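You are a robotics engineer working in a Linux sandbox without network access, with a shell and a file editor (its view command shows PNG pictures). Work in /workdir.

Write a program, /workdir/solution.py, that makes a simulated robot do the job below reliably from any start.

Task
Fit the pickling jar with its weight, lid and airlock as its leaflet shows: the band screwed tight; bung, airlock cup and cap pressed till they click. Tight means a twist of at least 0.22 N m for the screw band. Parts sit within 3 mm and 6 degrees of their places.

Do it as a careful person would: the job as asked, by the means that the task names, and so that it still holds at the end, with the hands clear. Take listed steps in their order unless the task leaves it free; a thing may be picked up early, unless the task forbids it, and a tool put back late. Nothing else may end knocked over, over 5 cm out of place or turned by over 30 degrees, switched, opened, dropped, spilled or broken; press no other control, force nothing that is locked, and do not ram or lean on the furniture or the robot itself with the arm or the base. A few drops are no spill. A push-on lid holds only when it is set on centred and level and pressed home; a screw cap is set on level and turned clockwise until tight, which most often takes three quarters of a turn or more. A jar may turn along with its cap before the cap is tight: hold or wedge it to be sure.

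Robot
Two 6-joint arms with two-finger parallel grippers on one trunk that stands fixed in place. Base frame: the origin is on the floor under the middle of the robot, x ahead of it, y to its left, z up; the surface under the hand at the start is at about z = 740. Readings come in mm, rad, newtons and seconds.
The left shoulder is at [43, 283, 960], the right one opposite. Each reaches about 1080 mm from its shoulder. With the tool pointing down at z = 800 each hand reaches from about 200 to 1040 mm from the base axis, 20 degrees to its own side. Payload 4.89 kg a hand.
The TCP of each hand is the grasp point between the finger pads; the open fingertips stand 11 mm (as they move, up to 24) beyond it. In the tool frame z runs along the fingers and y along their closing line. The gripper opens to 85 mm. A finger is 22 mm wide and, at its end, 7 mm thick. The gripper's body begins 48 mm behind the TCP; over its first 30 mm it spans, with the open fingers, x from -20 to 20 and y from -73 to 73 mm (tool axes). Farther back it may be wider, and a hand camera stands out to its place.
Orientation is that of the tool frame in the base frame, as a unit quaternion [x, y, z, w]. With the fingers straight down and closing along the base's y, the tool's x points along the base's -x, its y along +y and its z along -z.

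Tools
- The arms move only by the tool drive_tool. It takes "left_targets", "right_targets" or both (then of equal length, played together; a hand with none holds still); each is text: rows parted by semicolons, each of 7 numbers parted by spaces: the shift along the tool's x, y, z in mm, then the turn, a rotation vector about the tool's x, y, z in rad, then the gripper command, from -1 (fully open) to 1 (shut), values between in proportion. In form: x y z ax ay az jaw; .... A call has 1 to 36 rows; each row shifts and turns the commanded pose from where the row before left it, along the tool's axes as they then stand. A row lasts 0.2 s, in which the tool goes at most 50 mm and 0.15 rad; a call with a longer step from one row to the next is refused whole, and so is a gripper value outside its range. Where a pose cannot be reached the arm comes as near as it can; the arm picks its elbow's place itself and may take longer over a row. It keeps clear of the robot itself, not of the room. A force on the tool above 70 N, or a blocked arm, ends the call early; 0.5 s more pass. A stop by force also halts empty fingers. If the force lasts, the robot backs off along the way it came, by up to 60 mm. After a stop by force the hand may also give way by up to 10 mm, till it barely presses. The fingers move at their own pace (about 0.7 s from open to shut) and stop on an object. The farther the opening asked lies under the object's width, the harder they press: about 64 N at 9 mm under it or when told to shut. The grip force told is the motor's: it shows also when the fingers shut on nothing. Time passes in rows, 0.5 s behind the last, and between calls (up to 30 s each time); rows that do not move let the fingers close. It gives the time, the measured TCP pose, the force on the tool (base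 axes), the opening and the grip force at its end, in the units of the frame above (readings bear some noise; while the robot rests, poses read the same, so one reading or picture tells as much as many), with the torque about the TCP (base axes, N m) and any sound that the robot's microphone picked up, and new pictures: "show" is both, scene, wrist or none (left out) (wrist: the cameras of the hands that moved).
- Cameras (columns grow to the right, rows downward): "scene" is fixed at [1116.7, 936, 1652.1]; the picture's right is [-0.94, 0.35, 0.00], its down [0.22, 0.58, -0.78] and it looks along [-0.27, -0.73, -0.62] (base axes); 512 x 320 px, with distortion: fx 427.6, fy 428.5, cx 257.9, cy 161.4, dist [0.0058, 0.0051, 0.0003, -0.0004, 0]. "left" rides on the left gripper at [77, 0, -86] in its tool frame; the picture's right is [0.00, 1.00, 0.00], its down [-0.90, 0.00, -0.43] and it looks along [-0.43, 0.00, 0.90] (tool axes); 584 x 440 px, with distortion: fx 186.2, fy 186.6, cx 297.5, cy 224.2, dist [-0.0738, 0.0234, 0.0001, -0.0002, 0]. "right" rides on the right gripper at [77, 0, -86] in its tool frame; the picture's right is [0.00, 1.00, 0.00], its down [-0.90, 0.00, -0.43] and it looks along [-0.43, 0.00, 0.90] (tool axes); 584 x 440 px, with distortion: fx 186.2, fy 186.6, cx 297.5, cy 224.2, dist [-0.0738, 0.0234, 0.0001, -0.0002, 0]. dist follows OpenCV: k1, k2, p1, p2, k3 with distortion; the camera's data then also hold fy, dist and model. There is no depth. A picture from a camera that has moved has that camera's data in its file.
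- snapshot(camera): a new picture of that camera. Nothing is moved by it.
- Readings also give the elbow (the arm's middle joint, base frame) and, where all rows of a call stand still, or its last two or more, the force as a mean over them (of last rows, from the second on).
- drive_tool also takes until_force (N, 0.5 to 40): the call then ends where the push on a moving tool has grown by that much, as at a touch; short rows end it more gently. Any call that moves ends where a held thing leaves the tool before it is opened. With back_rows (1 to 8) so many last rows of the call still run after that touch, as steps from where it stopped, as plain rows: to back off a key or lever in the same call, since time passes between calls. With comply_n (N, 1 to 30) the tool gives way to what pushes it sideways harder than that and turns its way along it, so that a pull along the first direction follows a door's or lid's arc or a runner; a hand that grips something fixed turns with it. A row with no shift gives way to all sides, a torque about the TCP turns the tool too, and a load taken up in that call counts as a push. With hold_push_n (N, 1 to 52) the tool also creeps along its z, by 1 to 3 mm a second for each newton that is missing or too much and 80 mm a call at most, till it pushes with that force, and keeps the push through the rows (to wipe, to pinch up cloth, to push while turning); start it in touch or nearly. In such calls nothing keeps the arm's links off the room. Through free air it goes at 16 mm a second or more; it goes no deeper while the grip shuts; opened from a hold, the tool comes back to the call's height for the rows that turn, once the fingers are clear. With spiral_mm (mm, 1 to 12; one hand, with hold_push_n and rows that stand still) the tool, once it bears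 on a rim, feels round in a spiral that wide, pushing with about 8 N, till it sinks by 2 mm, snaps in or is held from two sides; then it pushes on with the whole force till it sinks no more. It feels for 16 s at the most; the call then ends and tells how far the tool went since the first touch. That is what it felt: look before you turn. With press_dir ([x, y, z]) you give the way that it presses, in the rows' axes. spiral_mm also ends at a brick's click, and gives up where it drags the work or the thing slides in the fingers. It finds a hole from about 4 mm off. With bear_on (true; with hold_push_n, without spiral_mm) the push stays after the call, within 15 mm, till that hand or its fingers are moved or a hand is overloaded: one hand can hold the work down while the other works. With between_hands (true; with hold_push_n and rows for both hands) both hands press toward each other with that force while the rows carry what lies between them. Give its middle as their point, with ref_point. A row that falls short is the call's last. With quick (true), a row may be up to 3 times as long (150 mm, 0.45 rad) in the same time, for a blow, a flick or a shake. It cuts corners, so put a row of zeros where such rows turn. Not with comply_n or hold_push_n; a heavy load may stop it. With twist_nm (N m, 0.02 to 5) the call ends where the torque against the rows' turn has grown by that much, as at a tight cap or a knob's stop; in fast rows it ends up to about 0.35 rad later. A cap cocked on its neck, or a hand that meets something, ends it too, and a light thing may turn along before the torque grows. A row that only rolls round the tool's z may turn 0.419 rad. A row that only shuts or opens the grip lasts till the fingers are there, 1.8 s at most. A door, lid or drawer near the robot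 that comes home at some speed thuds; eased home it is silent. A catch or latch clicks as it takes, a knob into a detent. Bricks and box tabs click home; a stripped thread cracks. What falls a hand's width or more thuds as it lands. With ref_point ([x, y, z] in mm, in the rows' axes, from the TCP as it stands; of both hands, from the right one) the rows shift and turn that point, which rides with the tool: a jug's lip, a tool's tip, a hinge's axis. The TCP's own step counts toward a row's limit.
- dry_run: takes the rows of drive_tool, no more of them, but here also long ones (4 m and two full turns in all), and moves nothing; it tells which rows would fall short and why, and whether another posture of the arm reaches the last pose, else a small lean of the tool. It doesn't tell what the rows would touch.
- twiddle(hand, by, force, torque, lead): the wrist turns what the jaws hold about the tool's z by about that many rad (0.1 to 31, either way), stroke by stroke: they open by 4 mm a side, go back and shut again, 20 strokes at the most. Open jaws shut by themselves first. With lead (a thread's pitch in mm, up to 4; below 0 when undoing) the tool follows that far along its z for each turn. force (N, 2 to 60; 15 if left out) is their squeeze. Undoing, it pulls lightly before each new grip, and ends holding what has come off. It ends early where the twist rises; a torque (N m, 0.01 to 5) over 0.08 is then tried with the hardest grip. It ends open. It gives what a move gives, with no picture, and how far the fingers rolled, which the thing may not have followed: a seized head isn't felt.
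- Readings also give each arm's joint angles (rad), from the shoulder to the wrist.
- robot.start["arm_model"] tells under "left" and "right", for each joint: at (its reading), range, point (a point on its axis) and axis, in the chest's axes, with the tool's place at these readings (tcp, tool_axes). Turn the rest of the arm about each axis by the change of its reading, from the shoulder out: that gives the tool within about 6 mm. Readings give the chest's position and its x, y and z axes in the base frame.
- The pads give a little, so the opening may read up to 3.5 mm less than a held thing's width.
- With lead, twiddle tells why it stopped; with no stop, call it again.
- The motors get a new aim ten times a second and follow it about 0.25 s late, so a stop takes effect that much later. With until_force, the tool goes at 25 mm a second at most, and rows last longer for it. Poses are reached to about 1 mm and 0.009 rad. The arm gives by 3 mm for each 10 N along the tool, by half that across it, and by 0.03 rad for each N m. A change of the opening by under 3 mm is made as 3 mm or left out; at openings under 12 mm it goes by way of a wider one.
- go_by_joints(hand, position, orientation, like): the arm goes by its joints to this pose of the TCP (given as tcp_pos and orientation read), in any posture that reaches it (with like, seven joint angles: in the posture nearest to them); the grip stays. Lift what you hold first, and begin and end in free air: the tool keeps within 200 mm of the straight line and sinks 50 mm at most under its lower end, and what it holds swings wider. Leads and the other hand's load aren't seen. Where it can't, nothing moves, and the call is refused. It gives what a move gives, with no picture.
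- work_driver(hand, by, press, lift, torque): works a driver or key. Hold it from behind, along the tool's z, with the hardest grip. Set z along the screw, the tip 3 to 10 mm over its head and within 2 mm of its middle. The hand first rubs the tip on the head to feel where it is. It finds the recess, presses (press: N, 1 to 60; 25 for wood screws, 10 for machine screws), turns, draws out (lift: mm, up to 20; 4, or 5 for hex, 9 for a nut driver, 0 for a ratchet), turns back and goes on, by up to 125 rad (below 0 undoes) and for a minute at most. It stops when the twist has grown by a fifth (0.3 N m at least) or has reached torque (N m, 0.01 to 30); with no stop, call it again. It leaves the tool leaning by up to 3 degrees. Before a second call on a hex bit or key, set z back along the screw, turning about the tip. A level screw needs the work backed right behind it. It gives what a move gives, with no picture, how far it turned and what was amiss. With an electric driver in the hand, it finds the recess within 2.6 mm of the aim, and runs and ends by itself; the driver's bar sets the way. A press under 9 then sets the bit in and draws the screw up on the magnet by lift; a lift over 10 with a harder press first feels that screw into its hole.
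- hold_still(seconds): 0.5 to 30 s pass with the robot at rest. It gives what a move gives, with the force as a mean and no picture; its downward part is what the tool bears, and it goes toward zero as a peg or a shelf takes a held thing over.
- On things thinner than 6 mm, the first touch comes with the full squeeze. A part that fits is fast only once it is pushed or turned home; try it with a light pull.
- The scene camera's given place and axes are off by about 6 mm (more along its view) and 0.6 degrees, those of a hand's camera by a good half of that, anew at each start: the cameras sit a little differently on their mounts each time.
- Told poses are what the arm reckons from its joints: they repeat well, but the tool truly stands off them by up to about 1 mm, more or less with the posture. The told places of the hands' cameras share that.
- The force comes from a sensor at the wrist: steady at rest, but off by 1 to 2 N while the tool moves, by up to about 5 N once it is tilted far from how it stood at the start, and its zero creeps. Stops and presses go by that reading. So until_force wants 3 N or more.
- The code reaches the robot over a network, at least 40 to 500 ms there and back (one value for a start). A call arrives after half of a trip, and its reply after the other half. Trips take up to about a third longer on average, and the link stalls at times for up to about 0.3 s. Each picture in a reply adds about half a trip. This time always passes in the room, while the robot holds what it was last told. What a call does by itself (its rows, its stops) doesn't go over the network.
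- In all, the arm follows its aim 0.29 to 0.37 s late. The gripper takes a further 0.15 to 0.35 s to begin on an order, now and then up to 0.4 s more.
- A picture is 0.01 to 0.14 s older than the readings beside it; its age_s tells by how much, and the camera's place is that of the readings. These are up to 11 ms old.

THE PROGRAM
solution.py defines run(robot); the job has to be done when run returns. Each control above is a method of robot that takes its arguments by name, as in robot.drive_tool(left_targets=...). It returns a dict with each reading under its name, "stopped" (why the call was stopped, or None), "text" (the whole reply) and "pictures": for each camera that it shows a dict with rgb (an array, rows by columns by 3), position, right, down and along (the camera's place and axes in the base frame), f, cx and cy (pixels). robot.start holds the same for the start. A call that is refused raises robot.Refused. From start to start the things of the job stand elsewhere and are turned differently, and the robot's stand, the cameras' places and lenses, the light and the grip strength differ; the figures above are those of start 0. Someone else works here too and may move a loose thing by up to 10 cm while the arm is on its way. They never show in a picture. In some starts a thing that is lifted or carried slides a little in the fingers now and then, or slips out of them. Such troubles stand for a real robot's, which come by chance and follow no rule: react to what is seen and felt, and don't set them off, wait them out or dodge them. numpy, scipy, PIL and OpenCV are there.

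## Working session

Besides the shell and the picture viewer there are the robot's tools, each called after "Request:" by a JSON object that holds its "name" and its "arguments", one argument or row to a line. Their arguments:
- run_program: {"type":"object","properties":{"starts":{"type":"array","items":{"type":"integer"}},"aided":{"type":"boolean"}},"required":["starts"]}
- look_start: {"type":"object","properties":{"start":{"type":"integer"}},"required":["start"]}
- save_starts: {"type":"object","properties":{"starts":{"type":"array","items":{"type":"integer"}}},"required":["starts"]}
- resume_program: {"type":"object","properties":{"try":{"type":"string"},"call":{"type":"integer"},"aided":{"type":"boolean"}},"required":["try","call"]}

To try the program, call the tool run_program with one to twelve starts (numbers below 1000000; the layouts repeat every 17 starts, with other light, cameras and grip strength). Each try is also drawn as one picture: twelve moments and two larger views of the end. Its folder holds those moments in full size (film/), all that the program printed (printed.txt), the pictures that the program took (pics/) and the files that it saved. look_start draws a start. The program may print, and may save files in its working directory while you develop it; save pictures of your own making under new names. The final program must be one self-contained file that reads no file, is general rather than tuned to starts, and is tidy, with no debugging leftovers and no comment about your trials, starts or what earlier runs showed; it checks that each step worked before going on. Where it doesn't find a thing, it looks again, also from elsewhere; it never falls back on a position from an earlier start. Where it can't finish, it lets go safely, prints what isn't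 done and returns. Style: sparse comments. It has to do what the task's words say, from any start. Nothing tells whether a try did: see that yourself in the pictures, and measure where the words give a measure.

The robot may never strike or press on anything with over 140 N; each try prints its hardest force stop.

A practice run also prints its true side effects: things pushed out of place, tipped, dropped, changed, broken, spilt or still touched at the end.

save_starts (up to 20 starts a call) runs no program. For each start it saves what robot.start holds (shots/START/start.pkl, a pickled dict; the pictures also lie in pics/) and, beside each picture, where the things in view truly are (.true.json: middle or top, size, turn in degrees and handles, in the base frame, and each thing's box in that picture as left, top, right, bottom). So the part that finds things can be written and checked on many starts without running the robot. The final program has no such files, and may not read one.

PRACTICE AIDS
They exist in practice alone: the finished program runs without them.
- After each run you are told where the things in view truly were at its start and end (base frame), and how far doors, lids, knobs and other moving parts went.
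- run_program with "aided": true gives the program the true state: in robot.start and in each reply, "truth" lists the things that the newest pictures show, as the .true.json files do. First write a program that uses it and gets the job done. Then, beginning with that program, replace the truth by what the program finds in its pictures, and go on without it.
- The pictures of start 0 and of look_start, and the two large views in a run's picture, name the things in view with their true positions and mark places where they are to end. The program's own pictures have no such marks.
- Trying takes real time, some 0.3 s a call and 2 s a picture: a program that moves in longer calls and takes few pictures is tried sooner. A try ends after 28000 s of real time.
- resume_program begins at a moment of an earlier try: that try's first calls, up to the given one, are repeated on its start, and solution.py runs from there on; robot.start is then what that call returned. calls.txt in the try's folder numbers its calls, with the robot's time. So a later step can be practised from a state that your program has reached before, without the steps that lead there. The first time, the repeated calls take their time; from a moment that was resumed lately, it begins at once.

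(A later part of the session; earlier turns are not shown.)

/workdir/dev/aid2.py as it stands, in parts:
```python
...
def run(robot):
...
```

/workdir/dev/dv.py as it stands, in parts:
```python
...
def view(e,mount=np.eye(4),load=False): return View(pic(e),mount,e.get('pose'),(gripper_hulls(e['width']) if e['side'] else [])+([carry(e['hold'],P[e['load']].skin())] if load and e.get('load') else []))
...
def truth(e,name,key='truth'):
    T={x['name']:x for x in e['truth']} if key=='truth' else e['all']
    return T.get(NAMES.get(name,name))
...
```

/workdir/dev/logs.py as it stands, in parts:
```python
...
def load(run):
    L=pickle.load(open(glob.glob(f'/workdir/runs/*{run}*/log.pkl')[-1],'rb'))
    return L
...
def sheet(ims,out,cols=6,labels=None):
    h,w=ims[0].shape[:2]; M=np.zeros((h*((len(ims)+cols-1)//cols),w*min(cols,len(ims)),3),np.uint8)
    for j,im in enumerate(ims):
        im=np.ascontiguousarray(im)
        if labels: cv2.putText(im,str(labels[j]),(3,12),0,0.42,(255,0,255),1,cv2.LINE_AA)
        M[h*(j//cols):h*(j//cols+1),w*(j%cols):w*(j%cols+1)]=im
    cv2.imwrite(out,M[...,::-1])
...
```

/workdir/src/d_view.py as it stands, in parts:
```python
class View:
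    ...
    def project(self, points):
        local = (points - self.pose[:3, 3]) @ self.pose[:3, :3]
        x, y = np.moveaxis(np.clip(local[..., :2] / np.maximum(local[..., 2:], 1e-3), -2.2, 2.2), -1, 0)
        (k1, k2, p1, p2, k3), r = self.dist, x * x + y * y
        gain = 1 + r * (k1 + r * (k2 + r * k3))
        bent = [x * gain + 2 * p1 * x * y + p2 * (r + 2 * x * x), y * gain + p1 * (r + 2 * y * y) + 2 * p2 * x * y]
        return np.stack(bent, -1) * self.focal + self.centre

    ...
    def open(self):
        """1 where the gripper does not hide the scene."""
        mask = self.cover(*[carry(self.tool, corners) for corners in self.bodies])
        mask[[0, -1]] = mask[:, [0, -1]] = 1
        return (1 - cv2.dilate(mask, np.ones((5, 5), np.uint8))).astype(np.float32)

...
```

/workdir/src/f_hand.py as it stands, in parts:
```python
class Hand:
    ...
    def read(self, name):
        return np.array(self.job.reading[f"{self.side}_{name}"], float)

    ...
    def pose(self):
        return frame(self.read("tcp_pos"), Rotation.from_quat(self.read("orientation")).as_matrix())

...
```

Request:
{"name": "run_program", "arguments": {
  "starts": [423,425,426,427,428,429,430,431,432,436,437,439],
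  "aided": true
}}

```text
start 423: the program ran to its end; ended at 1778 s after 922 calls; force stops 0; side effects: none; picture: runs/020_start423/film.png
truly, at the start (base frame, mm): pickling jar middle [684.0, 64.0, 807.0], turned -164.0 degrees; pickle follower middle [767.0, -83.0, 766.0], turned 90.0 degrees; stone weight middle [629.0, -275.0, 753.0], turned -30.0 degrees; pickling lid middle [673.0, -83.0, 756.0], turned 90.0 degrees; airlock bell middle [699.0, 236.0, 766.0], turned 44.0 degrees; screw band middle [658.0, -179.0, 754.0], turned 17.0 degrees; rubber bung middle [767.0, 223.0, 756.0], turned 0.0 degrees; airlock cup middle [682.0, 288.0, 763.0], turned -153.0 degrees; airlock cap middle [759.0, 286.0, 752.0], turned 52.0 degrees; pickling leaflet middle [486.0, 88.0, 873.0], turned 89.0 degrees; airlock tray middle [720.0, 270.0, 751.0], turned 90.0 degrees; jar lid tray middle [720.0, -130.0, 746.0], turned 90.0 degrees; green t-shirt middle [641.0, -412.0, 772.0], its own corners (two of the hem, then the upper outer ends) [[645.0, -491.0, 741.0], [637.0, -419.0, 741.0], [739.0, -363.0, 741.0], [564.0, -467.0, 741.0]], the middle of its top edge [663.0, -328.0, 745.0], 21% lying open
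truly, at the end (base frame, mm): pickling jar middle [684.0, 65.0, 807.0], turned -164.0 degrees; pickle follower middle [684.0, 65.0, 852.0], turned 100.0 degrees; stone weight middle [684.0, 64.0, 849.0], turned -19.0 degrees; pickling lid middle [684.0, 65.0, 879.0], turned 98.0 degrees; airlock bell middle [788.0, -301.0, 760.0], turned -1.0 degrees; screw band middle [684.0, 65.0, 872.0], turned -59.0 degrees; rubber bung middle [685.0, 65.0, 890.0], turned -17.0 degrees; airlock cup middle [685.0, 65.0, 916.0], turned 156.0 degrees; airlock cap middle [759.0, 286.0, 752.0], turned 52.0 degrees; green t-shirt middle [641.0, -412.0, 772.0], its own corners (two of the hem, then the upper outer ends) [[645.0, -491.0, 741.0], [637.0, -419.0, 741.0], [739.0, -363.0, 741.0], [564.0, -467.0, 741.0]], the middle of its top edge [663.0, -328.0, 745.0], 21% lying open
the weight left the fingers. | the bell left the fingers. | the bell does not go in. | the bell does not go in. | the bell is not in sight. | the bell is not in sight. | the bell is not in sight. | the bell is not in sight. | Stopped: the bell could not be fitted. Not fitted: bell, cap. END 922

start 425: the program ran to its end; ended at 1125 s after 683 calls; force stops 0; side effects: none; picture: runs/020_start425/film.png
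truly, at the start (base frame, mm): pickling jar middle [833.0, -32.0, 807.0], turned 142.0 degrees; pickle follower middle [839.0, -184.0, 766.0], turned -67.0 degrees; stone weight middle [732.0, -358.0, 753.0], turned 22.0 degrees; pickling lid middle [757.0, -179.0, 756.0], turned 157.0 degrees; airlock bell middle [828.0, 128.0, 766.0], turned -126.0 degrees; screw band middle [867.0, -277.0, 754.0], turned 0.0 degrees; rubber bung middle [905.0, 110.0, 756.0], turned 129.0 degrees; airlock cup middle [745.0, 214.0, 763.0], turned -10.0 degrees; airlock cap middle [991.0, 229.0, 746.0], turned -130.0 degrees; pickling leaflet middle [585.0, 43.0, 873.0], turned 96.0 degrees; airlock tray middle [820.0, 170.0, 751.0], turned 90.0 degrees; jar lid tray middle [820.0, -230.0, 746.0], turned 90.0 degrees; green t-shirt middle [741.0, -512.0, 772.0], its own corners (two of the hem, then the upper outer ends) [[745.0, -591.0, 741.0], [737.0, -519.0, 741.0], [839.0, -463.0, 741.0], [664.0, -567.0, 741.0]], the middle of its top edge [763.0, -428.0, 745.0], 21% lying open
truly, at the end (base frame, mm): pickling jar middle [833.0, -31.0, 807.0], turned 140.0 degrees; stone weight middle [832.0, -32.0, 849.0], turned 67.0 degrees; pickling lid middle [833.0, -32.0, 879.0], turned 163.0 degrees; airlock bell middle [834.0, -32.0, 925.0], turned -27.0 degrees; screw band middle [833.0, -31.0, 872.0], turned -79.0 degrees; rubber bung middle [833.0, -32.0, 890.0], turned 118.0 degrees; airlock cup middle [833.0, -32.0, 916.0], turned 119.0 degrees; airlock cap middle [833.0, -32.0, 948.0], turned -149.0 degrees; green t-shirt middle [741.0, -512.0, 772.0], its own corners (two of the hem, then the upper outer ends) [[745.0, -591.0, 741.0], [737.0, -519.0, 741.0], [839.0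, -463.0, 741.0], [664.0, -567.0, 741.0]], the middle of its top edge [763.0, -428.0, 745.0], 21% lying open
the weight left the fingers. | the bell left the fingers. | the cap does not go in. | The jar is fitted. END 683

start 426: the program ran to its end; ended at 1123 s after 781 calls; force stops 0; side effects: none; picture: runs/020_start426/film.png
truly, at the start (base frame, mm): pickling jar middle [682.0, -64.0, 807.0], turned -108.0 degrees; pickle follower middle [788.0, -213.0, 766.0], turned -56.0 degrees; stone weight middle [677.0, -352.0, 759.0], turned -142.0 degrees; pickling lid middle [673.0, -233.0, 756.0], turned 90.0 degrees; airlock bell middle [641.0, 76.0, 766.0], turned -152.0 degrees; screw band middle [767.0, -327.0, 754.0], turned 0.0 degrees; rubber bung middle [706.0, 97.0, 756.0], turned 132.0 degrees; airlock cup middle [715.0, 183.0, 763.0], turned 57.0 degrees; airlock cap middle [869.0, 173.0, 746.0], turned 13.0 degrees; pickling leaflet middle [475.0, -79.0, 873.0], turned 94.0 degrees; jar lid tray middle [720.0, -280.0, 746.0], turned 90.0 degrees; green t-shirt middle [641.0, -562.0, 772.0], its own corners (two of the hem, then the upper outer ends) [[645.0, -641.0, 741.0], [637.0, -569.0, 741.0], [739.0, -513.0, 741.0], [564.0, -617.0, 741.0]], the middle of its top edge [663.0, -478.0, 745.0], 21% lying open; airlock tray middle [720.0, 120.0, 751.0], turned 90.0 degrees
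truly, at the end (base frame, mm): pickling jar middle [682.0, -63.0, 807.0], turned -112.0 degrees; stone weight middle [682.0, -64.0, 849.0], turned -117.0 degrees; pickling lid middle [682.0, -63.0, 879.0], turned 94.0 degrees; airlock bell middle [683.0, -62.0, 925.0], turned -162.0 degrees; screw band middle [682.0, -63.0, 872.0], turned -83.0 degrees; rubber bung middle [682.0, -62.0, 890.0], turned 118.0 degrees; airlock cup middle [682.0, -62.0, 916.0], turned 109.0 degrees; airlock cap middle [682.0, -62.0, 948.0], turned 79.0 degrees; green t-shirt middle [641.0, -562.0, 772.0], its own corners (two of the hem, then the upper outer ends) [[645.0, -641.0, 741.0], [637.0, -569.0, 741.0], [739.0, -513.0, 741.0], [564.0, -617.0, 741.0]], the middle of its top edge [663.0, -478.0, 745.0], 21% lying open
the band left the fingers. | the cap left the fingers. | the cap left the fingers. | the cap does not go in. | The jar is fitted. END 781

start 427: the program ran to its end; ended at 1609 s after 851 calls; force stops 0; side effects: none; picture: runs/020_start427/film.png
truly, at the start (base frame, mm): pickling jar middle [606.0, -75.0, 807.0], turned 173.0 degrees; pickle follower middle [693.0, -214.0, 766.0], turned 23.0 degrees; stone weight middle [685.0, -428.0, 753.0], turned -109.0 degrees; pickling lid middle [623.0, -233.0, 756.0], turned 90.0 degrees; airlock bell middle [592.0, 115.0, 766.0], turned -47.0 degrees; screw band middle [717.0, -327.0, 754.0], turned 0.0 degrees; rubber bung middle [658.0, 87.0, 756.0], turned -88.0 degrees; airlock cup middle [635.0, 179.0, 763.0], turned -1.0 degrees; airlock cap middle [754.0, 250.0, 746.0], turned 171.0 degrees; pickling leaflet middle [414.0, -51.0, 873.0], turned 87.0 degrees; airlock tray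 middle [658.0, 105.0, 751.0], turned 96.0 degrees; jar lid tray middle [670.0, -280.0, 746.0], turned 90.0 degrees
truly, at the end (base frame, mm): pickling jar middle [608.0, -74.0, 807.0], turned 168.0 degrees; stone weight middle [606.0, -75.0, 849.0], turned -73.0 degrees; pickling lid middle [608.0, -74.0, 879.0], turned 104.0 degrees; airlock bell middle [608.0, -75.0, 925.0], turned -58.0 degrees; screw band middle [608.0, -74.0, 872.0], turned -52.0 degrees; rubber bung middle [608.0, -74.0, 890.0], turned -100.0 degrees; airlock cup middle [608.0, -74.0, 916.0], turned 33.0 degrees; airlock cap middle [608.0, -74.0, 948.0], turned -52.0 degrees; green t-shirt middle [591.0, -562.0, 772.0], its own corners (two of the hem, then the upper outer ends) [[595.0, -641.0, 741.0], [587.0, -569.0, 741.0], [689.0, -513.0, 741.0], [514.0, -617.0, 741.0]], the middle of its top edge [613.0, -478.0, 745.0], 21% lying open; jar lid tray middle [670.0, -280.0, 746.0], turned 90.0 degrees
the lid has been moved. | the lid is not where it was. | the band left the fingers. | the cup sits badly in the fingers. | the cap left the fingers. | the cap has shifted in the fingers. | the cap left the fingers. | The jar is fitted. END 851

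start 428: the program ran to its end; ended at 955 s after 646 calls; force stops 0; side effects: none; picture: runs/020_start428/film.png
truly, at the start (base frame, mm): pickling jar middle [726.0, 82.0, 807.0], turned 121.0 degrees; pickle follower middle [767.0, -83.0, 766.0], turned 90.0 degrees; stone weight middle [680.0, -275.0, 753.0], turned 160.0 degrees; pickling lid middle [673.0, -83.0, 756.0], turned 90.0 degrees; airlock bell middle [766.0, 262.0, 766.0], turned -22.0 degrees; screw band middle [767.0, -177.0, 754.0], turned 0.0 degrees; rubber bung middle [715.0, 235.0, 756.0], turned -178.0 degrees; airlock cup middle [592.0, 481.0, 757.0], turned -77.0 degrees; airlock cap middle [775.0, 342.0, 752.0], turned 83.0 degrees; pickling leaflet middle [483.0, 10.0, 873.0], turned 89.0 degrees; airlock tray middle [720.0, 270.0, 751.0], turned 90.0 degrees; jar lid tray middle [720.0, -130.0, 746.0], turned 90.0 degrees
truly, at the end (base frame, mm): pickling jar middle [728.0, 81.0, 807.0], turned 119.0 degrees; pickle follower middle [729.0, 81.0, 852.0], turned 93.0 degrees; stone weight middle [731.0, 82.0, 849.0], turned 100.0 degrees; pickling lid middle [728.0, 81.0, 879.0], turned 97.0 degrees; airlock bell middle [728.0, 81.0, 925.0], turned -42.0 degrees; screw band middle [728.0, 81.0, 872.0], turned -77.0 degrees; rubber bung middle [728.0, 81.0, 890.0], turned 167.0 degrees; airlock cup middle [728.0, 81.0, 916.0], turned 62.0 degrees; airlock cap middle [728.0, 81.0, 948.0], turned 46.0 degrees; green t-shirt middle [641.0, -412.0, 772.0], its own corners (two of the hem, then the upper outer ends) [[645.0, -491.0, 741.0], [637.0, -419.0, 741.0], [739.0, -363.0, 741.0], [564.0, -467.0, 741.0]], the middle of its top edge [663.0, -328.0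, 745.0], 21% lying open
the weight left the fingers. | the bung sits askew. | the bung has been moved. | the cup sits badly in the fingers. | the cap left the fingers. | The jar is fitted. END 646

start 429: the program ran to its end; ended at 1136 s after 673 calls; force stops 0; side effects: none; picture: runs/020_start429/film.png
truly, at the start (base frame, mm): pickling jar middle [747.0, -3.0, 807.0], turned -1.0 degrees; pickle follower middle [881.0, -123.0, 766.0], turned -149.0 degrees; stone weight middle [791.0, -254.0, 759.0], turned 110.0 degrees; pickling lid middle [773.0, -133.0, 756.0], turned 90.0 degrees; airlock bell middle [828.0, 263.0, 766.0], turned 130.0 degrees; screw band middle [867.0, -227.0, 754.0], turned 0.0 degrees; rubber bung middle [784.0, 217.0, 756.0], turned -159.0 degrees; airlock cup middle [966.0, 166.0, 757.0], turned -6.0 degrees; airlock cap middle [923.0, 360.0, 746.0], turned -117.0 degrees; pickling leaflet middle [576.0, 19.0, 873.0], turned 94.0 degrees; jar lid tray middle [820.0, -180.0, 746.0], turned 90.0 degrees; airlock tray middle [825.0, 212.0, 751.0], turned 89.0 degrees
truly, at the end (base frame, mm): pickling jar middle [747.0, -2.0, 807.0], turned -5.0 degrees; stone weight middle [747.0, -1.0, 849.0], turned 129.0 degrees; pickling lid middle [748.0, -2.0, 879.0], turned 98.0 degrees; airlock bell middle [749.0, 0.0, 925.0], turned 73.0 degrees; screw band middle [747.0, -2.0, 872.0], turned -82.0 degrees; rubber bung middle [748.0, -2.0, 890.0], turned -172.0 degrees; airlock cup middle [748.0, -2.0, 916.0], turned 168.0 degrees; airlock cap middle [748.0, -2.0, 948.0], turned 55.0 degrees; green t-shirt middle [741.0, -462.0, 772.0], its own corners (two of the hem, then the upper outer ends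) [[745.0, -541.0, 741.0], [737.0, -469.0, 741.0], [839.0, -413.0, 741.0], [664.0, -517.0, 741.0]], the middle of its top edge [763.0, -378.0, 745.0], 21% lying open
the follower left the fingers. | the bell left the fingers. | the bell left the fingers. | the cap left the fingers. | The jar is fitted. END 673

start 430: the program ran to its end; ended at 1223 s after 617 calls; force stops 0; side effects: none; picture: runs/020_start430/film.png
truly, at the start (base frame, mm): pickling jar middle [619.0, -12.0, 807.0], turned -116.0 degrees; pickle follower middle [739.0, -166.0, 766.0], turned 165.0 degrees; stone weight middle [633.0, -373.0, 753.0], turned 66.0 degrees; pickling lid middle [637.0, -181.0, 756.0], turned 99.0 degrees; airlock bell middle [644.0, 132.0, 766.0], turned 33.0 degrees; screw band middle [717.0, -277.0, 754.0], turned 0.0 degrees; rubber bung middle [689.0, 118.0, 756.0], turned -99.0 degrees; airlock cup middle [621.0, 203.0, 779.0], turned 0.0 degrees; airlock cap middle [749.0, 318.0, 746.0], turned -178.0 degrees; pickling leaflet middle [407.0, -111.0, 873.0], turned 91.0 degrees; jar lid tray middle [670.0, -230.0, 746.0], turned 90.0 degrees; airlock tray middle [670.0, 170.0, 751.0], turned 90.0 degrees; green t-shirt middle [591.0, -512.0, 772.0], its own corners (two of the hem, then the upper outer ends) [[595.0, -591.0, 741.0], [587.0, -519.0, 741.0], [689.0, -463.0, 741.0], [514.0, -567.0, 741.0]], the middle of its top edge [613.0, -428.0, 745.0], 21% lying open
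truly, at the end (base frame, mm): pickling jar middle [620.0, -12.0, 807.0], turned -122.0 degrees; pickle follower middle [621.0, -13.0, 852.0], turned -180.0 degrees; stone weight middle [621.0, -12.0, 849.0], turned 98.0 degrees; pickling lid middle [621.0, -12.0, 879.0], turned 103.0 degrees; airlock bell middle [644.0, 132.0, 766.0], turned 33.0 degrees; screw band middle [620.0, -12.0, 872.0], turned -78.0 degrees; rubber bung middle [621.0, -12.0, 890.0], turned -134.0 degrees; airlock cup middle [644.0, 66.0, 772.0], turned -19.0 degrees; airlock cap middle [749.0, 318.0, 746.0], turned -178.0 degrees; green t-shirt middle [591.0, -512.0, 772.0], its own corners (two of the hem, then the upper outer ends) [[595.0, -591.0, 741.0], [587.0, -519.0, 741.0], [689.0, -463.0, 741.0], [514.0, -567.0, 741.0]], the middle of its top edge [613.0, -428.0, 745.0], 21% lying open
the bung left the fingers. | the cup left the fingers. | the cup is not in sight. | the cup is not in sight. | the cup is not in sight. | the cup is not in sight. | the cup is not in sight. | the cup is not in sight. | Stopped: the cup could not be fitted. Not fitted: cup, bell, cap. END 617

start 431: the program ran to its end; ended at 501 s after 227 calls; force stops 0; side effects: none; picture: runs/020_start431/film.png
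truly, at the start (base frame, mm): pickling jar middle [651.0, -41.0, 807.0], turned 64.0 degrees; pickle follower middle [789.0, -157.0, 766.0], turned 9.0 degrees; stone weight middle [693.0, -246.0, 759.0], turned 90.0 degrees; pickling lid middle [673.0, -183.0, 756.0], turned 90.0 degrees; airlock bell middle [674.0, 152.0, 766.0], turned -53.0 degrees; screw band middle [767.0, -277.0, 754.0], turned 0.0 degrees; rubber bung middle [735.0, 160.0, 756.0], turned -15.0 degrees; airlock cup middle [628.0, 234.0, 779.0], turned 48.0 degrees; airlock cap middle [796.0, 204.0, 752.0], turned 17.0 degrees; pickling leaflet middle [464.0, -67.0, 873.0], turned 90.0 degrees; airlock tray middle [723.0, 169.0, 751.0], turned 94.0 degrees; jar lid tray middle [720.0, -230.0, 746.0], turned 90.0 degrees
truly, at the end (base frame, mm): pickling jar middle [651.0, -41.0, 807.0], turned 64.0 degrees; pickle follower middle [729.0, -36.0, 760.0], turned 14.0 degrees; stone weight middle [693.0, -246.0, 759.0], turned 90.0 degrees; pickling lid middle [673.0, -183.0, 756.0], turned 90.0 degrees; airlock bell middle [674.0, 152.0, 766.0], turned -53.0 degrees; screw band middle [767.0, -277.0, 754.0], turned 0.0 degrees; rubber bung middle [735.0, 160.0, 756.0], turned -15.0 degrees; airlock cup middle [628.0, 234.0, 779.0], turned 48.0 degrees; airlock cap middle [796.0, 204.0, 752.0], turned 17.0 degrees; green t-shirt middle [641.0, -512.0, 772.0], its own corners (two of the hem, then the upper outer ends) [[645.0, -591.0, 741.0], [637.0, -519.0, 741.0], [739.0, -463.0, 741.0], [564.0, -567.0, 741.0]], the middle of its top edge [663.0, -428.0, 745.0], 21% lying open
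the follower left the fingers. | the follower has been moved. | the follower has been moved. | the follower has been moved. | the follower has been moved. | the follower has been moved. | the follower has been moved. | Stopped: the follower could not be fitted. Not fitted: follower, weight, lid, band, bung, cup, bell, cap. END 227

start 432: the program ran to its end; ended at 1309 s after 697 calls; force stops 0; side effects: none; picture: runs/020_start432/film.png
truly, at the start (base frame, mm): pickling jar middle [824.0, 8.0, 807.0], turned 72.0 degrees; pickle follower middle [867.0, -133.0, 766.0], turned 90.0 degrees; stone weight middle [722.0, -333.0, 753.0], turned 1.0 degrees; pickling lid middle [773.0, -133.0, 756.0], turned 90.0 degrees; airlock bell middle [754.0, 253.0, 766.0], turned -122.0 degrees; screw band middle [797.0, -216.0, 754.0], turned -144.0 degrees; rubber bung middle [928.0, 199.0, 750.0], turned -59.0 degrees; airlock cup middle [861.0, 185.0, 779.0], turned -1.0 degrees; airlock cap middle [1080.0, 251.0, 746.0], turned -18.0 degrees; pickling leaflet middle [576.0, -61.0, 873.0], turned 84.0 degrees; airlock tray middle [814.0, 230.0, 751.0], turned 90.0 degrees
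truly, at the end (base frame, mm): pickling jar middle [824.0, 7.0, 807.0], turned 71.0 degrees; stone weight middle [823.0, 7.0, 849.0], turned 40.0 degrees; pickling lid middle [825.0, 7.0, 879.0], turned 99.0 degrees; airlock bell middle [826.0, 7.0, 925.0], turned -109.0 degrees; screw band middle [824.0, 7.0, 872.0], turned 125.0 degrees; rubber bung middle [825.0, 7.0, 890.0], turned -76.0 degrees; airlock cup middle [825.0, 7.0, 916.0], turned 170.0 degrees; airlock cap middle [825.0, 7.0, 948.0], turned -50.0 degrees; green t-shirt middle [741.0, -462.0, 772.0], its own corners (two of the hem, then the upper outer ends) [[745.0, -541.0, 741.0], [737.0, -469.0, 741.0], [839.0, -413.0, 741.0], [664.0, -517.0, 741.0]], the middle of its top edge [763.0, -378.0, 745.0], 21% lying open
the lid left the fingers. | the cup left the fingers. | the cup left the fingers. | the fingers met something at the cup. | the jar is not in sight. | The jar is fitted. END 697

start 436: the program ran to its end; ended at 1791 s after 861 calls; force stops 0; side effects: none; picture: runs/020_start436/film.png
truly, at the start (base frame, mm): pickling jar middle [740.0, -27.0, 807.0], turned 68.0 degrees; pickle follower middle [817.0, -183.0, 766.0], turned 90.0 degrees; stone weight middle [762.0, -274.0, 759.0], turned 167.0 degrees; pickling lid middle [723.0, -183.0, 756.0], turned 90.0 degrees; airlock bell middle [659.0, 278.0, 760.0], turned -89.0 degrees; screw band middle [704.0, -362.0, 748.0], turned 1.0 degrees; rubber bung middle [813.0, 155.0, 756.0], turned 69.0 degrees; airlock cup middle [697.0, 118.0, 763.0], turned -88.0 degrees; airlock cap middle [947.0, 215.0, 746.0], turned -107.0 degrees; pickling leaflet middle [534.0, -131.0, 873.0], turned 90.0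 degrees; jar lid tray middle [770.0, -230.0, 746.0], turned 90.0 degrees; green t-shirt middle [691.0, -512.0, 772.0], its own corners (two of the hem, then the upper outer ends) [[695.0, -591.0, 741.0], [687.0, -519.0, 741.0], [789.0, -463.0, 741.0], [614.0, -567.0, 741.0]], the middle of its top edge [713.0, -428.0, 745.0], 21% lying open
truly, at the end (base frame, mm): pickling jar middle [741.0, -25.0, 807.0], turned 64.0 degrees; stone weight middle [741.0, -25.0, 849.0], turned -178.0 degrees; pickling lid middle [741.0, -25.0, 879.0], turned 94.0 degrees; airlock bell middle [740.0, -25.0, 925.0], turned -59.0 degrees; screw band middle [741.0, -25.0, 872.0], turned -69.0 degrees; rubber bung middle [741.0, -24.0, 890.0], turned -102.0 degrees; airlock cup middle [741.0, -24.0, 916.0], turned -117.0 degrees; airlock cap middle [741.0, -24.0, 948.0], turned -128.0 degrees; green t-shirt middle [691.0, -512.0, 772.0], its own corners (two of the hem, then the upper outer ends) [[695.0, -591.0, 741.0], [687.0, -519.0, 741.0], [789.0, -463.0, 741.0], [614.0, -567.0, 741.0]], the middle of its top edge [713.0, -428.0, 745.0], 21% lying open
the follower is not where it was. | the bung left the fingers. | the bung left the fingers. | the bell left the fingers. | the bell does not go in. | The jar is fitted. END 861

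start 437: the program ran to its end; ended at 987 s after 643 calls; force stops 0; side effects: none; picture: runs/020_start437/film.png
truly, at the start (base frame, mm): pickling jar middle [707.0, -44.0, 807.0], turned 70.0 degrees; pickle follower middle [817.0, -183.0, 766.0], turned 90.0 degrees; stone weight middle [741.0, -249.0, 759.0], turned -78.0 degrees; pickling lid middle [723.0, -183.0, 756.0], turned 90.0 degrees; airlock bell middle [705.0, 193.0, 766.0], turned 86.0 degrees; screw band middle [817.0, -277.0, 754.0], turned 0.0 degrees; rubber bung middle [841.0, 93.0, 756.0], turned -145.0 degrees; airlock cup middle [640.0, 61.0, 757.0], turned -152.0 degrees; airlock cap middle [861.0, 309.0, 746.0], turned 109.0 degrees; pickling leaflet middle [511.0, -66.0, 873.0], turned 89.0 degrees; jar lid tray middle [770.0, -230.0, 746.0], turned 90.0 degrees; airlock tray middle [770.0, 170.0, 751.0], turned 90.0 degrees; green t-shirt middle [691.0, -512.0, 772.0], its own corners (two of the hem, then the upper outer ends) [[695.0, -591.0, 741.0], [687.0, -519.0, 741.0], [789.0, -463.0, 741.0], [614.0, -567.0, 741.0]], the middle of its top edge [713.0, -428.0, 745.0], 21% lying open
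truly, at the end (base frame, mm): pickling jar middle [710.0, -45.0, 807.0], turned 57.0 degrees; pickle follower middle [710.0, -44.0, 852.0], turned 93.0 degrees; stone weight middle [710.0, -43.0, 849.0], turned -71.0 degrees; pickling lid middle [710.0, -45.0, 879.0], turned 87.0 degrees; airlock bell middle [709.0, -45.0, 925.0], turned 63.0 degrees; screw band middle [710.0, -45.0, 872.0], turned -87.0 degrees; rubber bung middle [710.0, -45.0, 890.0], turned -166.0 degrees; airlock cup middle [710.0, -45.0, 916.0], turned 148.0 degrees; airlock cap middle [710.0, -45.0, 948.0], turned -148.0 degrees; green t-shirt middle [691.0, -512.0, 772.0], its own corners (two of the hem, then the upper outer ends) [[695.0, -591.0, 741.0], [687.0, -519.0, 741.0], [789.0, -463.0, 741.0], [614.0, -567.0, 741.0]], the middle of its top edge [713.0, -428.0, 745.0], 21% lying open
the band has been moved. | the band is not where it was. | the cup left the fingers. | the cap left the fingers. | The jar is fitted. END 643

start 439: the program ran to its end; ended at 1041 s after 444 calls; force stops 0; side effects: none; picture: runs/020_start439/film.png
truly, at the start (base frame, mm): pickling jar middle [841.0, -21.0, 807.0], turned 131.0 degrees; pickle follower middle [867.0, -181.0, 766.0], turned 92.0 degrees; stone weight middle [755.0, -304.0, 759.0], turned -177.0 degrees; pickling lid middle [773.0, -184.0, 756.0], turned 92.0 degrees; airlock bell middle [751.0, 172.0, 766.0], turned 89.0 degrees; screw band middle [866.0, -255.0, 754.0], turned 77.0 degrees; rubber bung middle [856.0, 91.0, 756.0], turned -123.0 degrees; airlock cup middle [812.0, 244.0, 763.0], turned 1.0 degrees; airlock cap middle [1011.0, 192.0, 746.0], turned -33.0 degrees; pickling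 leaflet middle [566.0, -3.0, 873.0], turned 92.0 degrees; jar lid tray middle [822.0, -229.0, 746.0], turned 92.0 degrees; airlock tray middle [820.0, 170.0, 751.0], turned 90.0 degrees; green t-shirt middle [741.0, -512.0, 772.0], its own corners (two of the hem, then the upper outer ends) [[745.0, -591.0, 741.0], [737.0, -519.0, 741.0], [839.0, -463.0, 741.0], [664.0, -567.0, 741.0]], the middle of its top edge [763.0, -428.0, 745.0], 21% lying open
truly, at the end (base frame, mm): pickling jar middle [841.0, -21.0, 807.0], turned 131.0 degrees; pickle follower middle [841.0, -21.0, 852.0], turned 102.0 degrees; stone weight middle [880.0, -117.0, 761.0], turned -171.0 degrees; pickling lid middle [840.0, -21.0, 879.0], turned 102.0 degrees; airlock bell middle [751.0, 172.0, 766.0], turned 89.0 degrees; screw band middle [881.0, -128.0, 768.0], turned 96.0 degrees; rubber bung middle [856.0, 91.0, 756.0], turned -123.0 degrees; airlock cup middle [812.0, 244.0, 763.0], turned 1.0 degrees; airlock cap middle [1011.0, 192.0, 746.0], turned -33.0 degrees; green t-shirt middle [741.0, -512.0, 772.0], its own corners (two of the hem, then the upper outer ends) [[745.0, -591.0, 741.0], [737.0, -519.0, 741.0], [839.0, -463.0, 741.0], [664.0, -567.0, 741.0]], the middle of its top edge [763.0, -428.0, 745.0], 21% lying open
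the weight left the fingers. | the weight is not in sight. | the band left the fingers. | the band is not where it was. | the band has been moved. | the band is not where it was. | the band has been moved. | the band has been moved. | the band is not where it was. | Stopped: the band could not be fitted. Not fitted: band, bung, cup, bell, cap. END 444
```

```bash
cd /workdir; F='grep -e DROP -e Trying -e FITTED -e "^ *M " -e "stock PART" '; for x in 439:weight 431:follower; do r=${x%:*}; p=${x#*:}; echo == $r; grep -e DROP -e Trying -e FITTED -e "^ *M m.* $p" -e "^ *M c.* $p" -e "stock $p" -e "^P.*\(inspect\|approach\) $p" runs/020_start$r/log.txt | sed 's/  */ /g' | cut -c1-130 | head -34; done
```

```text
== 439
DROPS {np.str_('weight'): 2, np.str_('band'): 2}
 stock weight [ 754.7 -304.9 759. ] tilt 0 ERR [-0.3 -0.9 0. ] 0
FITTED follower 158.9
P28 c80 164.1 r inspect weight ([755.0, -304.0, 759.0], 0, [746.0, 772.0]) 
P29 c82 166.1 r inspect weight ([755.0, -304.0, 759.0], 0, [746.0, 772.0]) 
 M measure weight 0.65 [ 754.5 -304.3 757.7] tilt 0 ERR [-0.5 -0.3 -1.3] 0
P30 c85 171.3 r approach weight ([755.0, -304.0, 759.0], 0, [746.0, 772.0]) 
 M confirm weight 0.62 [ 754.7 -304.2 759. ] tilt 0 ERR [-0.3 -0.2 0. ] 0
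 M confirm weight 0.57 [ 754.4 -302.5 759. ] tilt 0 ERR [-0.6 0.5 0. ] 0
DROP weight [862.1 -76.2 914.6]
Trying again: the weight left the fingers.
 stock weight None
Trying again: the weight is not in sight.
P50 c138 292.4 r inspect weight ([879.0, -118.0, 762.0], 150, [739.0, 785.0]) 
P51 c140 296.2 r inspect weight ([879.0, -118.0, 762.0], 150, [739.0, 785.0]) 
 M measure weight 0.35 [839.6 -22.2 849. ] tilt 0 ERR [-39.4 95.8 87. ] -150
 M match_on_jar weight 0.45 [835.2 -21.6 881.5] tilt 0 ERR [-43.8 96.4 119.5] -150
P55 c162 336.2 r inspect weight ([879.0, -118.0, 762.0], 150, [739.0, 785.0]) 
P56 c164 338.4 r inspect weight ([879.0, -118.0, 762.0], 150, [739.0, 785.0]) 
 M measure weight 0.31 [840.4 -21.5 849. ] tilt 0 ERR [-38.6 96.5 87. ] -150
 M match_on_jar weight 0.49 [831.1 -25.8 878.9] tilt 0 ERR [-47.9 92.2 116.9] -150
FITTED weight 338.4
FITTED lid 396.6
DROP band [876.9 -93.8 934.1]
Trying again: the band left the fingers.
 stock weight [840.7 -21.2 849. ] tilt 0 ERR [-39.3 95.8 88. ] -152
Trying again: the band is not where it was.
 stock weight [840.9 -21.1 849. ] tilt 0 ERR [-39.1 95.9 88. ] -152
Trying again: the band has been moved.
 stock weight [841.1 -20.1 849. ] tilt 0 ERR [-38.9 96.9 88. ] -152
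Trying again: the band is not where it was.
 stock weight [840.7 -21.1 849. ] tilt 0 ERR [-39.3 95.9 88. ] -152
Trying again: the band has been moved.
Trying again: the band has been moved.
== 431
DROPS {np.str_('follower'): 0, np.str_('cap'): 0}
 stock follower [ 789.3 -156.1 766.2] tilt 0 ERR [0.3 0.9 0.2] 0
P21 c49 117.0 r inspect follower ([789.0, -157.0, 766.0], 0, [746.0, 787.0]) 
P22 c51 119.1 r inspect follower ([789.0, -157.0, 766.0], 0, [746.0, 787.0]) 
 M measure follower 0.84 [ 789. -156. 769.3] tilt 0 ERR [0. 1. 3.3] 0
P23 c54 125.2 r approach follower ([789.0, -157.0, 766.0], 0, [746.0, 787.0]) 
 M confirm follower 0.72 [ 789.8 -156. 766.2] tilt 0 ERR [0.8 1. 0.2] 0
 M confirm follower 0.82 [ 789.9 -155.4 766.2] tilt 0 ERR [ 0.9 0.6 -0.8] -1
DROP follower [728.9 -36. 871.3]
Trying again: the follower left the fingers.
 stock follower [729.5 -35.3 760.2] tilt 0 ERR [0.5 0.7 0.2] 0
P41 c103 230.6 r inspect follower ([729.0, -36.0, 760.0], 0, [740.0, 781.0]) 
P42 c105 232.6 r inspect follower ([729.0, -36.0, 760.0], 0, [740.0, 781.0]) 
 M measure follower 0.82 [729.2 -35.2 761.8] tilt 0 ERR [0.2 0.8 1.8] 0
P43 c108 237.9 r approach follower ([729.0, -36.0, 760.0], 0, [740.0, 781.0]) 
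 M confirm follower 0.20 [730.3 -34.5 760.2] tilt 0 ERR [1.3 1.5 0.2] 0
Trying again: the follower has been moved.
P44 c112 243.6 r inspect follower ([729.0, -36.0, 760.0], 0, [740.0, 781.0]) 
P45 c114 245.7 r inspect follower ([729.0, -36.0, 760.0], 0, [740.0, 781.0]) 
 M measure follower 0.83 [728.9 -35.1 760.9] tilt 0 ERR [-0.1 0.9 0.9] 0
P46 c117 250.8 r approach follower ([729.0, -36.0, 760.0], 0, [740.0, 781.0]) 
 M confirm follower 0.21 [727.5 -35.1 760.2] tilt 0 ERR [-1.5 0.9 0.2] 0
Trying again: the follower has been moved.
 stock follower [729.5 -35.6 760.2] tilt 0 ERR [0.5 0.4 0.2] 0
P63 c157 347.4 r inspect follower ([729.0, -36.0, 760.0], 0, [740.0, 781.0]) 
P64 c159 349.5 r inspect follower ([729.0, -36.0, 760.0], 0, [740.0, 781.0]) 
 M measure follower 0.82 [728.8 -35.2 761. ] tilt 0 ERR [-0.2 0.8 1. ] 0
P65 c162 355.0 r approach follower ([729.0, -36.0, 760.0], 0, [740.0, 781.0]) 
 M confirm follower 0.23 [726.5 -34.6 760.2] tilt 0 ERR [-2.5 1.4 0.2] 0
Trying again: the follower has been moved.
P66 c166 360.6 r inspect follower ([729.0, -36.0, 760.0], 0, [740.0, 781.0]) 
P67 c168 362.6 r inspect follower ([729.0, -36.0, 760.0], 0, [740.0, 781.0]) 
 M measure follower 0.83 [728.9 -35.1 760.3] tilt 0 ERR [-0.1 0.9 0.3] 0
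P68 c171 368.1 r approach follower ([729.0, -36.0, 760.0], 0, [740.0, 781.0]) 
```

```bash
cd /workdir; cat > dev/crops.py <<'E'
"""crops.py run:index:part ... -> v/m1.png, crops round the part's true place"""
exec(open('/workdir/dev/dv.py').read())
ims=[];lab=[];C={}
for a in sys.argv[2:]:
    run,i,name,*half=a.split(':'); L=C.setdefault(run,None) or load(run); C[run]=L; e=L[int(i)]; v=view(e,e['mount']); t=truth(e,name,'all')
    c=np.array(t['centre'],float); h=float(half[0]) if half else 60; px=v.project(c); k=150/(h*v.focal[0]/max((c-v.pose[:3,3])@v.pose[:3,2],30))
    ims.append(cv2.warpAffine(v.rgb,np.array([[k,0,150-k*px[0]],[0,k,150-k*px[1]]]),(300,300),flags=cv2.INTER_CUBIC).clip(0,255).astype(np.uint8)); lab.append('%s %s %s'%(run[-3:],i,e['tag']))
sheet(ims,'/workdir/v/m1.png',int(sys.argv[1]),lab)
E
for x in 430:cup 423:bell; do r=${x%:*}; p=${x#*:}; echo == $r; grep -e DROP -e Trying -e FITTED -e "^ *M m.* $p" -e "^ *M c.* $p" -e "stock $p" -e "^P.*\(inspect\|approach\|held\) $p" runs/020_start$r/log.txt | sed 's/  */ /g' | cut -c1-130 | awk "/DROP $p/{p=1} p" | head -42; done
```

```text
== 430
DROP cup [656.6 94.8 882.2]
Trying again: the cup left the fingers.
 stock cup None
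Trying again: the cup is not in sight.
P119 c413 736.7 r inspect cup ([644.0, 66.0, 772.0], 69, [742.0, 802.0]) 
P120 c415 738.5 r inspect cup ([644.0, 66.0, 772.0], 69, [742.0, 802.0]) 
 M measure cup 0.27 [619.6 -16.9 916.7] tilt 0 ERR [-24.4 -82.9 144.7] -69
 M match_on_jar cup 0.32 [614.1 -4. 937.2] tilt 164 ERR [-29.9 -70. 165.2] 95
 stock cup None
Trying again: the cup is not in sight.
P137 c454 834.6 r inspect cup ([644.0, 66.0, 772.0], 69, [742.0, 802.0]) 
P138 c456 836.4 r inspect cup ([644.0, 66.0, 772.0], 69, [742.0, 802.0]) 
 M measure cup 0.29 [618.9 -15.8 916.4] tilt 0 ERR [-25.1 -81.8 144.4] -69
 M match_on_jar cup 0.41 [615. -8.1 932. ] tilt 19 ERR [-29. -74.1 160. ] -50
 stock cup None
Trying again: the cup is not in sight.
P155 c495 935.1 r inspect cup ([644.0, 66.0, 772.0], 69, [742.0, 802.0]) 
P156 c497 936.9 r inspect cup ([644.0, 66.0, 772.0], 69, [742.0, 802.0]) 
 M measure cup 0.29 [619.7 -16.8 916.3] tilt 0 ERR [-24.3 -82.8 144.3] -69
 M match_on_jar cup 0.42 [615. -8.4 931.9] tilt 18 ERR [-29. -74.4 159.9] -51
 stock cup None
Trying again: the cup is not in sight.
P173 c536 1033.0 r inspect cup ([644.0, 66.0, 772.0], 69, [742.0, 802.0]) 
P174 c538 1034.8 r inspect cup ([644.0, 66.0, 772.0], 69, [742.0, 802.0]) 
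 M measure cup 0.28 [618.3 -15.2 916.3] tilt 0 ERR [-25.7 -81.2 144.3] -69
 M match_on_jar cup 0.39 [616.6 -6.5 933. ] tilt 18 ERR [-27.4 -72.5 161. ] -51
 stock cup None
Trying again: the cup is not in sight.
P191 c577 1131.5 r inspect cup ([644.0, 66.0, 772.0], 69, [742.0, 802.0]) 
P192 c579 1133.3 r inspect cup ([644.0, 66.0, 772.0], 69, [742.0, 802.0]) 
 M measure cup 0.29 [618.5 -15. 916.4] tilt 0 ERR [-25.5 -81. 144.4] -69
 M match_on_jar cup 0.32 [615.2 -1.9 937.1] tilt 165 ERR [-28.8 -67.9 165.1] 96
 stock cup None
Trying again: the cup is not in sight.
== 423
DROP bell [760.2 105. 935.3]
Trying again: the bell left the fingers.
 stock bell [761. 103.8 760.2] tilt 180 ERR [ 1. -0.2 0.2] 180
P140 c477 932.5 l inspect bell ([760.0, 104.0, 760.0], 0, [740.0, 781.0]) 
P141 c479 934.6 l inspect bell ([760.0, 104.0, 760.0], 0, [740.0, 781.0]) 
 M measure bell 0.72 [761.2 104.2 760.1] tilt 180 ERR [1.2 0.2 0.1] 180
P142 c482 941.6 l inspect bell ([760.0, 104.0, 760.0], 0, [740.0, 781.0]) 
P143 c484 945.9 l inspect bell ([760.0, 104.0, 760.0], 0, [740.0, 781.0]) 
 M measure bell 0.79 [761.1 103.9 760.5] tilt 178 ERR [ 1.1 -0.1 0.5] 178
P144 c487 952.8 l approach bell ([760.0, 104.0, 760.0], 0, [740.0, 781.0]) 
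 M confirm bell 0.74 [761. 104. 760.2] tilt 180 ERR [1. 0. 0.2] 180
P145 c494 961.9 l held bell ([760.0, 104.0, 761.0], 0, [741.0, 782.0]) 
 M confirm bell 0.58 [761.4 104.4 760.2] tilt 180 ERR [ 1.4 0.4 -0.8] 180
P147 c514 1011.3 r inspect bell ([790.0, -300.0, 760.0], 180, [740.0, 781.0]) 
P148 c516 1013.4 r inspect bell ([790.0, -300.0, 760.0], 180, [740.0, 781.0]) 
 M measure bell 0.94 [ 789.3 -299.7 759.9] tilt 0 ERR [-0.7 0.3 -0.1] -180
P149 c519 1019.6 r approach bell ([790.0, -300.0, 760.0], 180, [740.0, 781.0]) 
 M confirm bell 0.92 [ 789.3 -299.3 760.2] tilt 0 ERR [-0.7 0.7 0.2] -180
P150 c526 1028.3 r held bell ([789.0, -300.0, 761.0], 180, [740.0, 781.0]) 
 M confirm bell 0.88 [ 788.6 -299.3 760.2] tilt 0 ERR [-0.4 0.7 -0.8] -180
Trying again: the bell does not go in.
P171 c639 1212.9 r inspect bell ([788.0, -301.0, 760.0], 180, [740.0, 781.0]) 
P172 c641 1215.0 r inspect bell ([788.0, -301.0, 760.0], 180, [740.0, 781.0]) 
 M measure bell 0.94 [ 788. -300.4 760.7] tilt 0 ERR [-0. 0.6 0.7] -180
P173 c644 1221.0 r approach bell ([788.0, -301.0, 760.0], 180, [740.0, 781.0]) 
 M confirm bell 0.92 [ 788.2 -299.7 760.2] tilt 0 ERR [0.2 1.3 0.2] -180
P174 c650 1228.6 r held bell ([788.0, -301.0, 761.0], 180, [740.0, 781.0]) 
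 M confirm bell 0.91 [ 787.6 -299.8 760.2] tilt 0 ERR [-0.4 1.2 -0.8] -180
Trying again: the bell does not go in.
 stock bell None
Trying again: the bell is not in sight.
P211 c801 1503.4 l inspect bell ([788.0, -301.0, 760.0], 180, [740.0, 781.0]) 
P212 c803 1505.6 l inspect bell ([788.0, -301.0, 760.0], 180, [740.0, 781.0]) 
 M measure bell -0.35 [680.2 73. 920.7] tilt 0 ERR [-107.8 374. 160.7] -180
 M match_on_jar bell -0.43 [677.6 50.3 974.2] tilt 162 ERR [-110.4 351.3 214.2] -18
 stock bell None
Trying again: the bell is not in sight.
P229 c842 1594.4 l inspect bell ([788.0, -301.0, 760.0], 180, [740.0, 781.0]) 
P230 c844 1596.5 l inspect bell ([788.0, -301.0, 760.0], 180, [740.0, 781.0]) 
 M measure bell -0.35 [680. 72.3 921.3] tilt 0 ERR [-108. 373.3 161.3] -180
 M match_on_jar bell -0.39 [681.4 49.3 971.9] tilt 16 ERR [-106.6 350.3 211.9] -164
 stock bell None
```

```bash
cd /workdir; export OMP_NUM_THREADS=1; python3 dev/crops.py 5 020_start439:50:jar:70 020_start439:51:weight 020_start439:55:jar:70 020_start431:43:follower 020_start431:42:follower 020_start430:119:cup 020_start430:105:cup 020_start423:140:bell:40 020_start423:143:bell:40 020_start423:147:bell:40
```

```text
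(no output)
```

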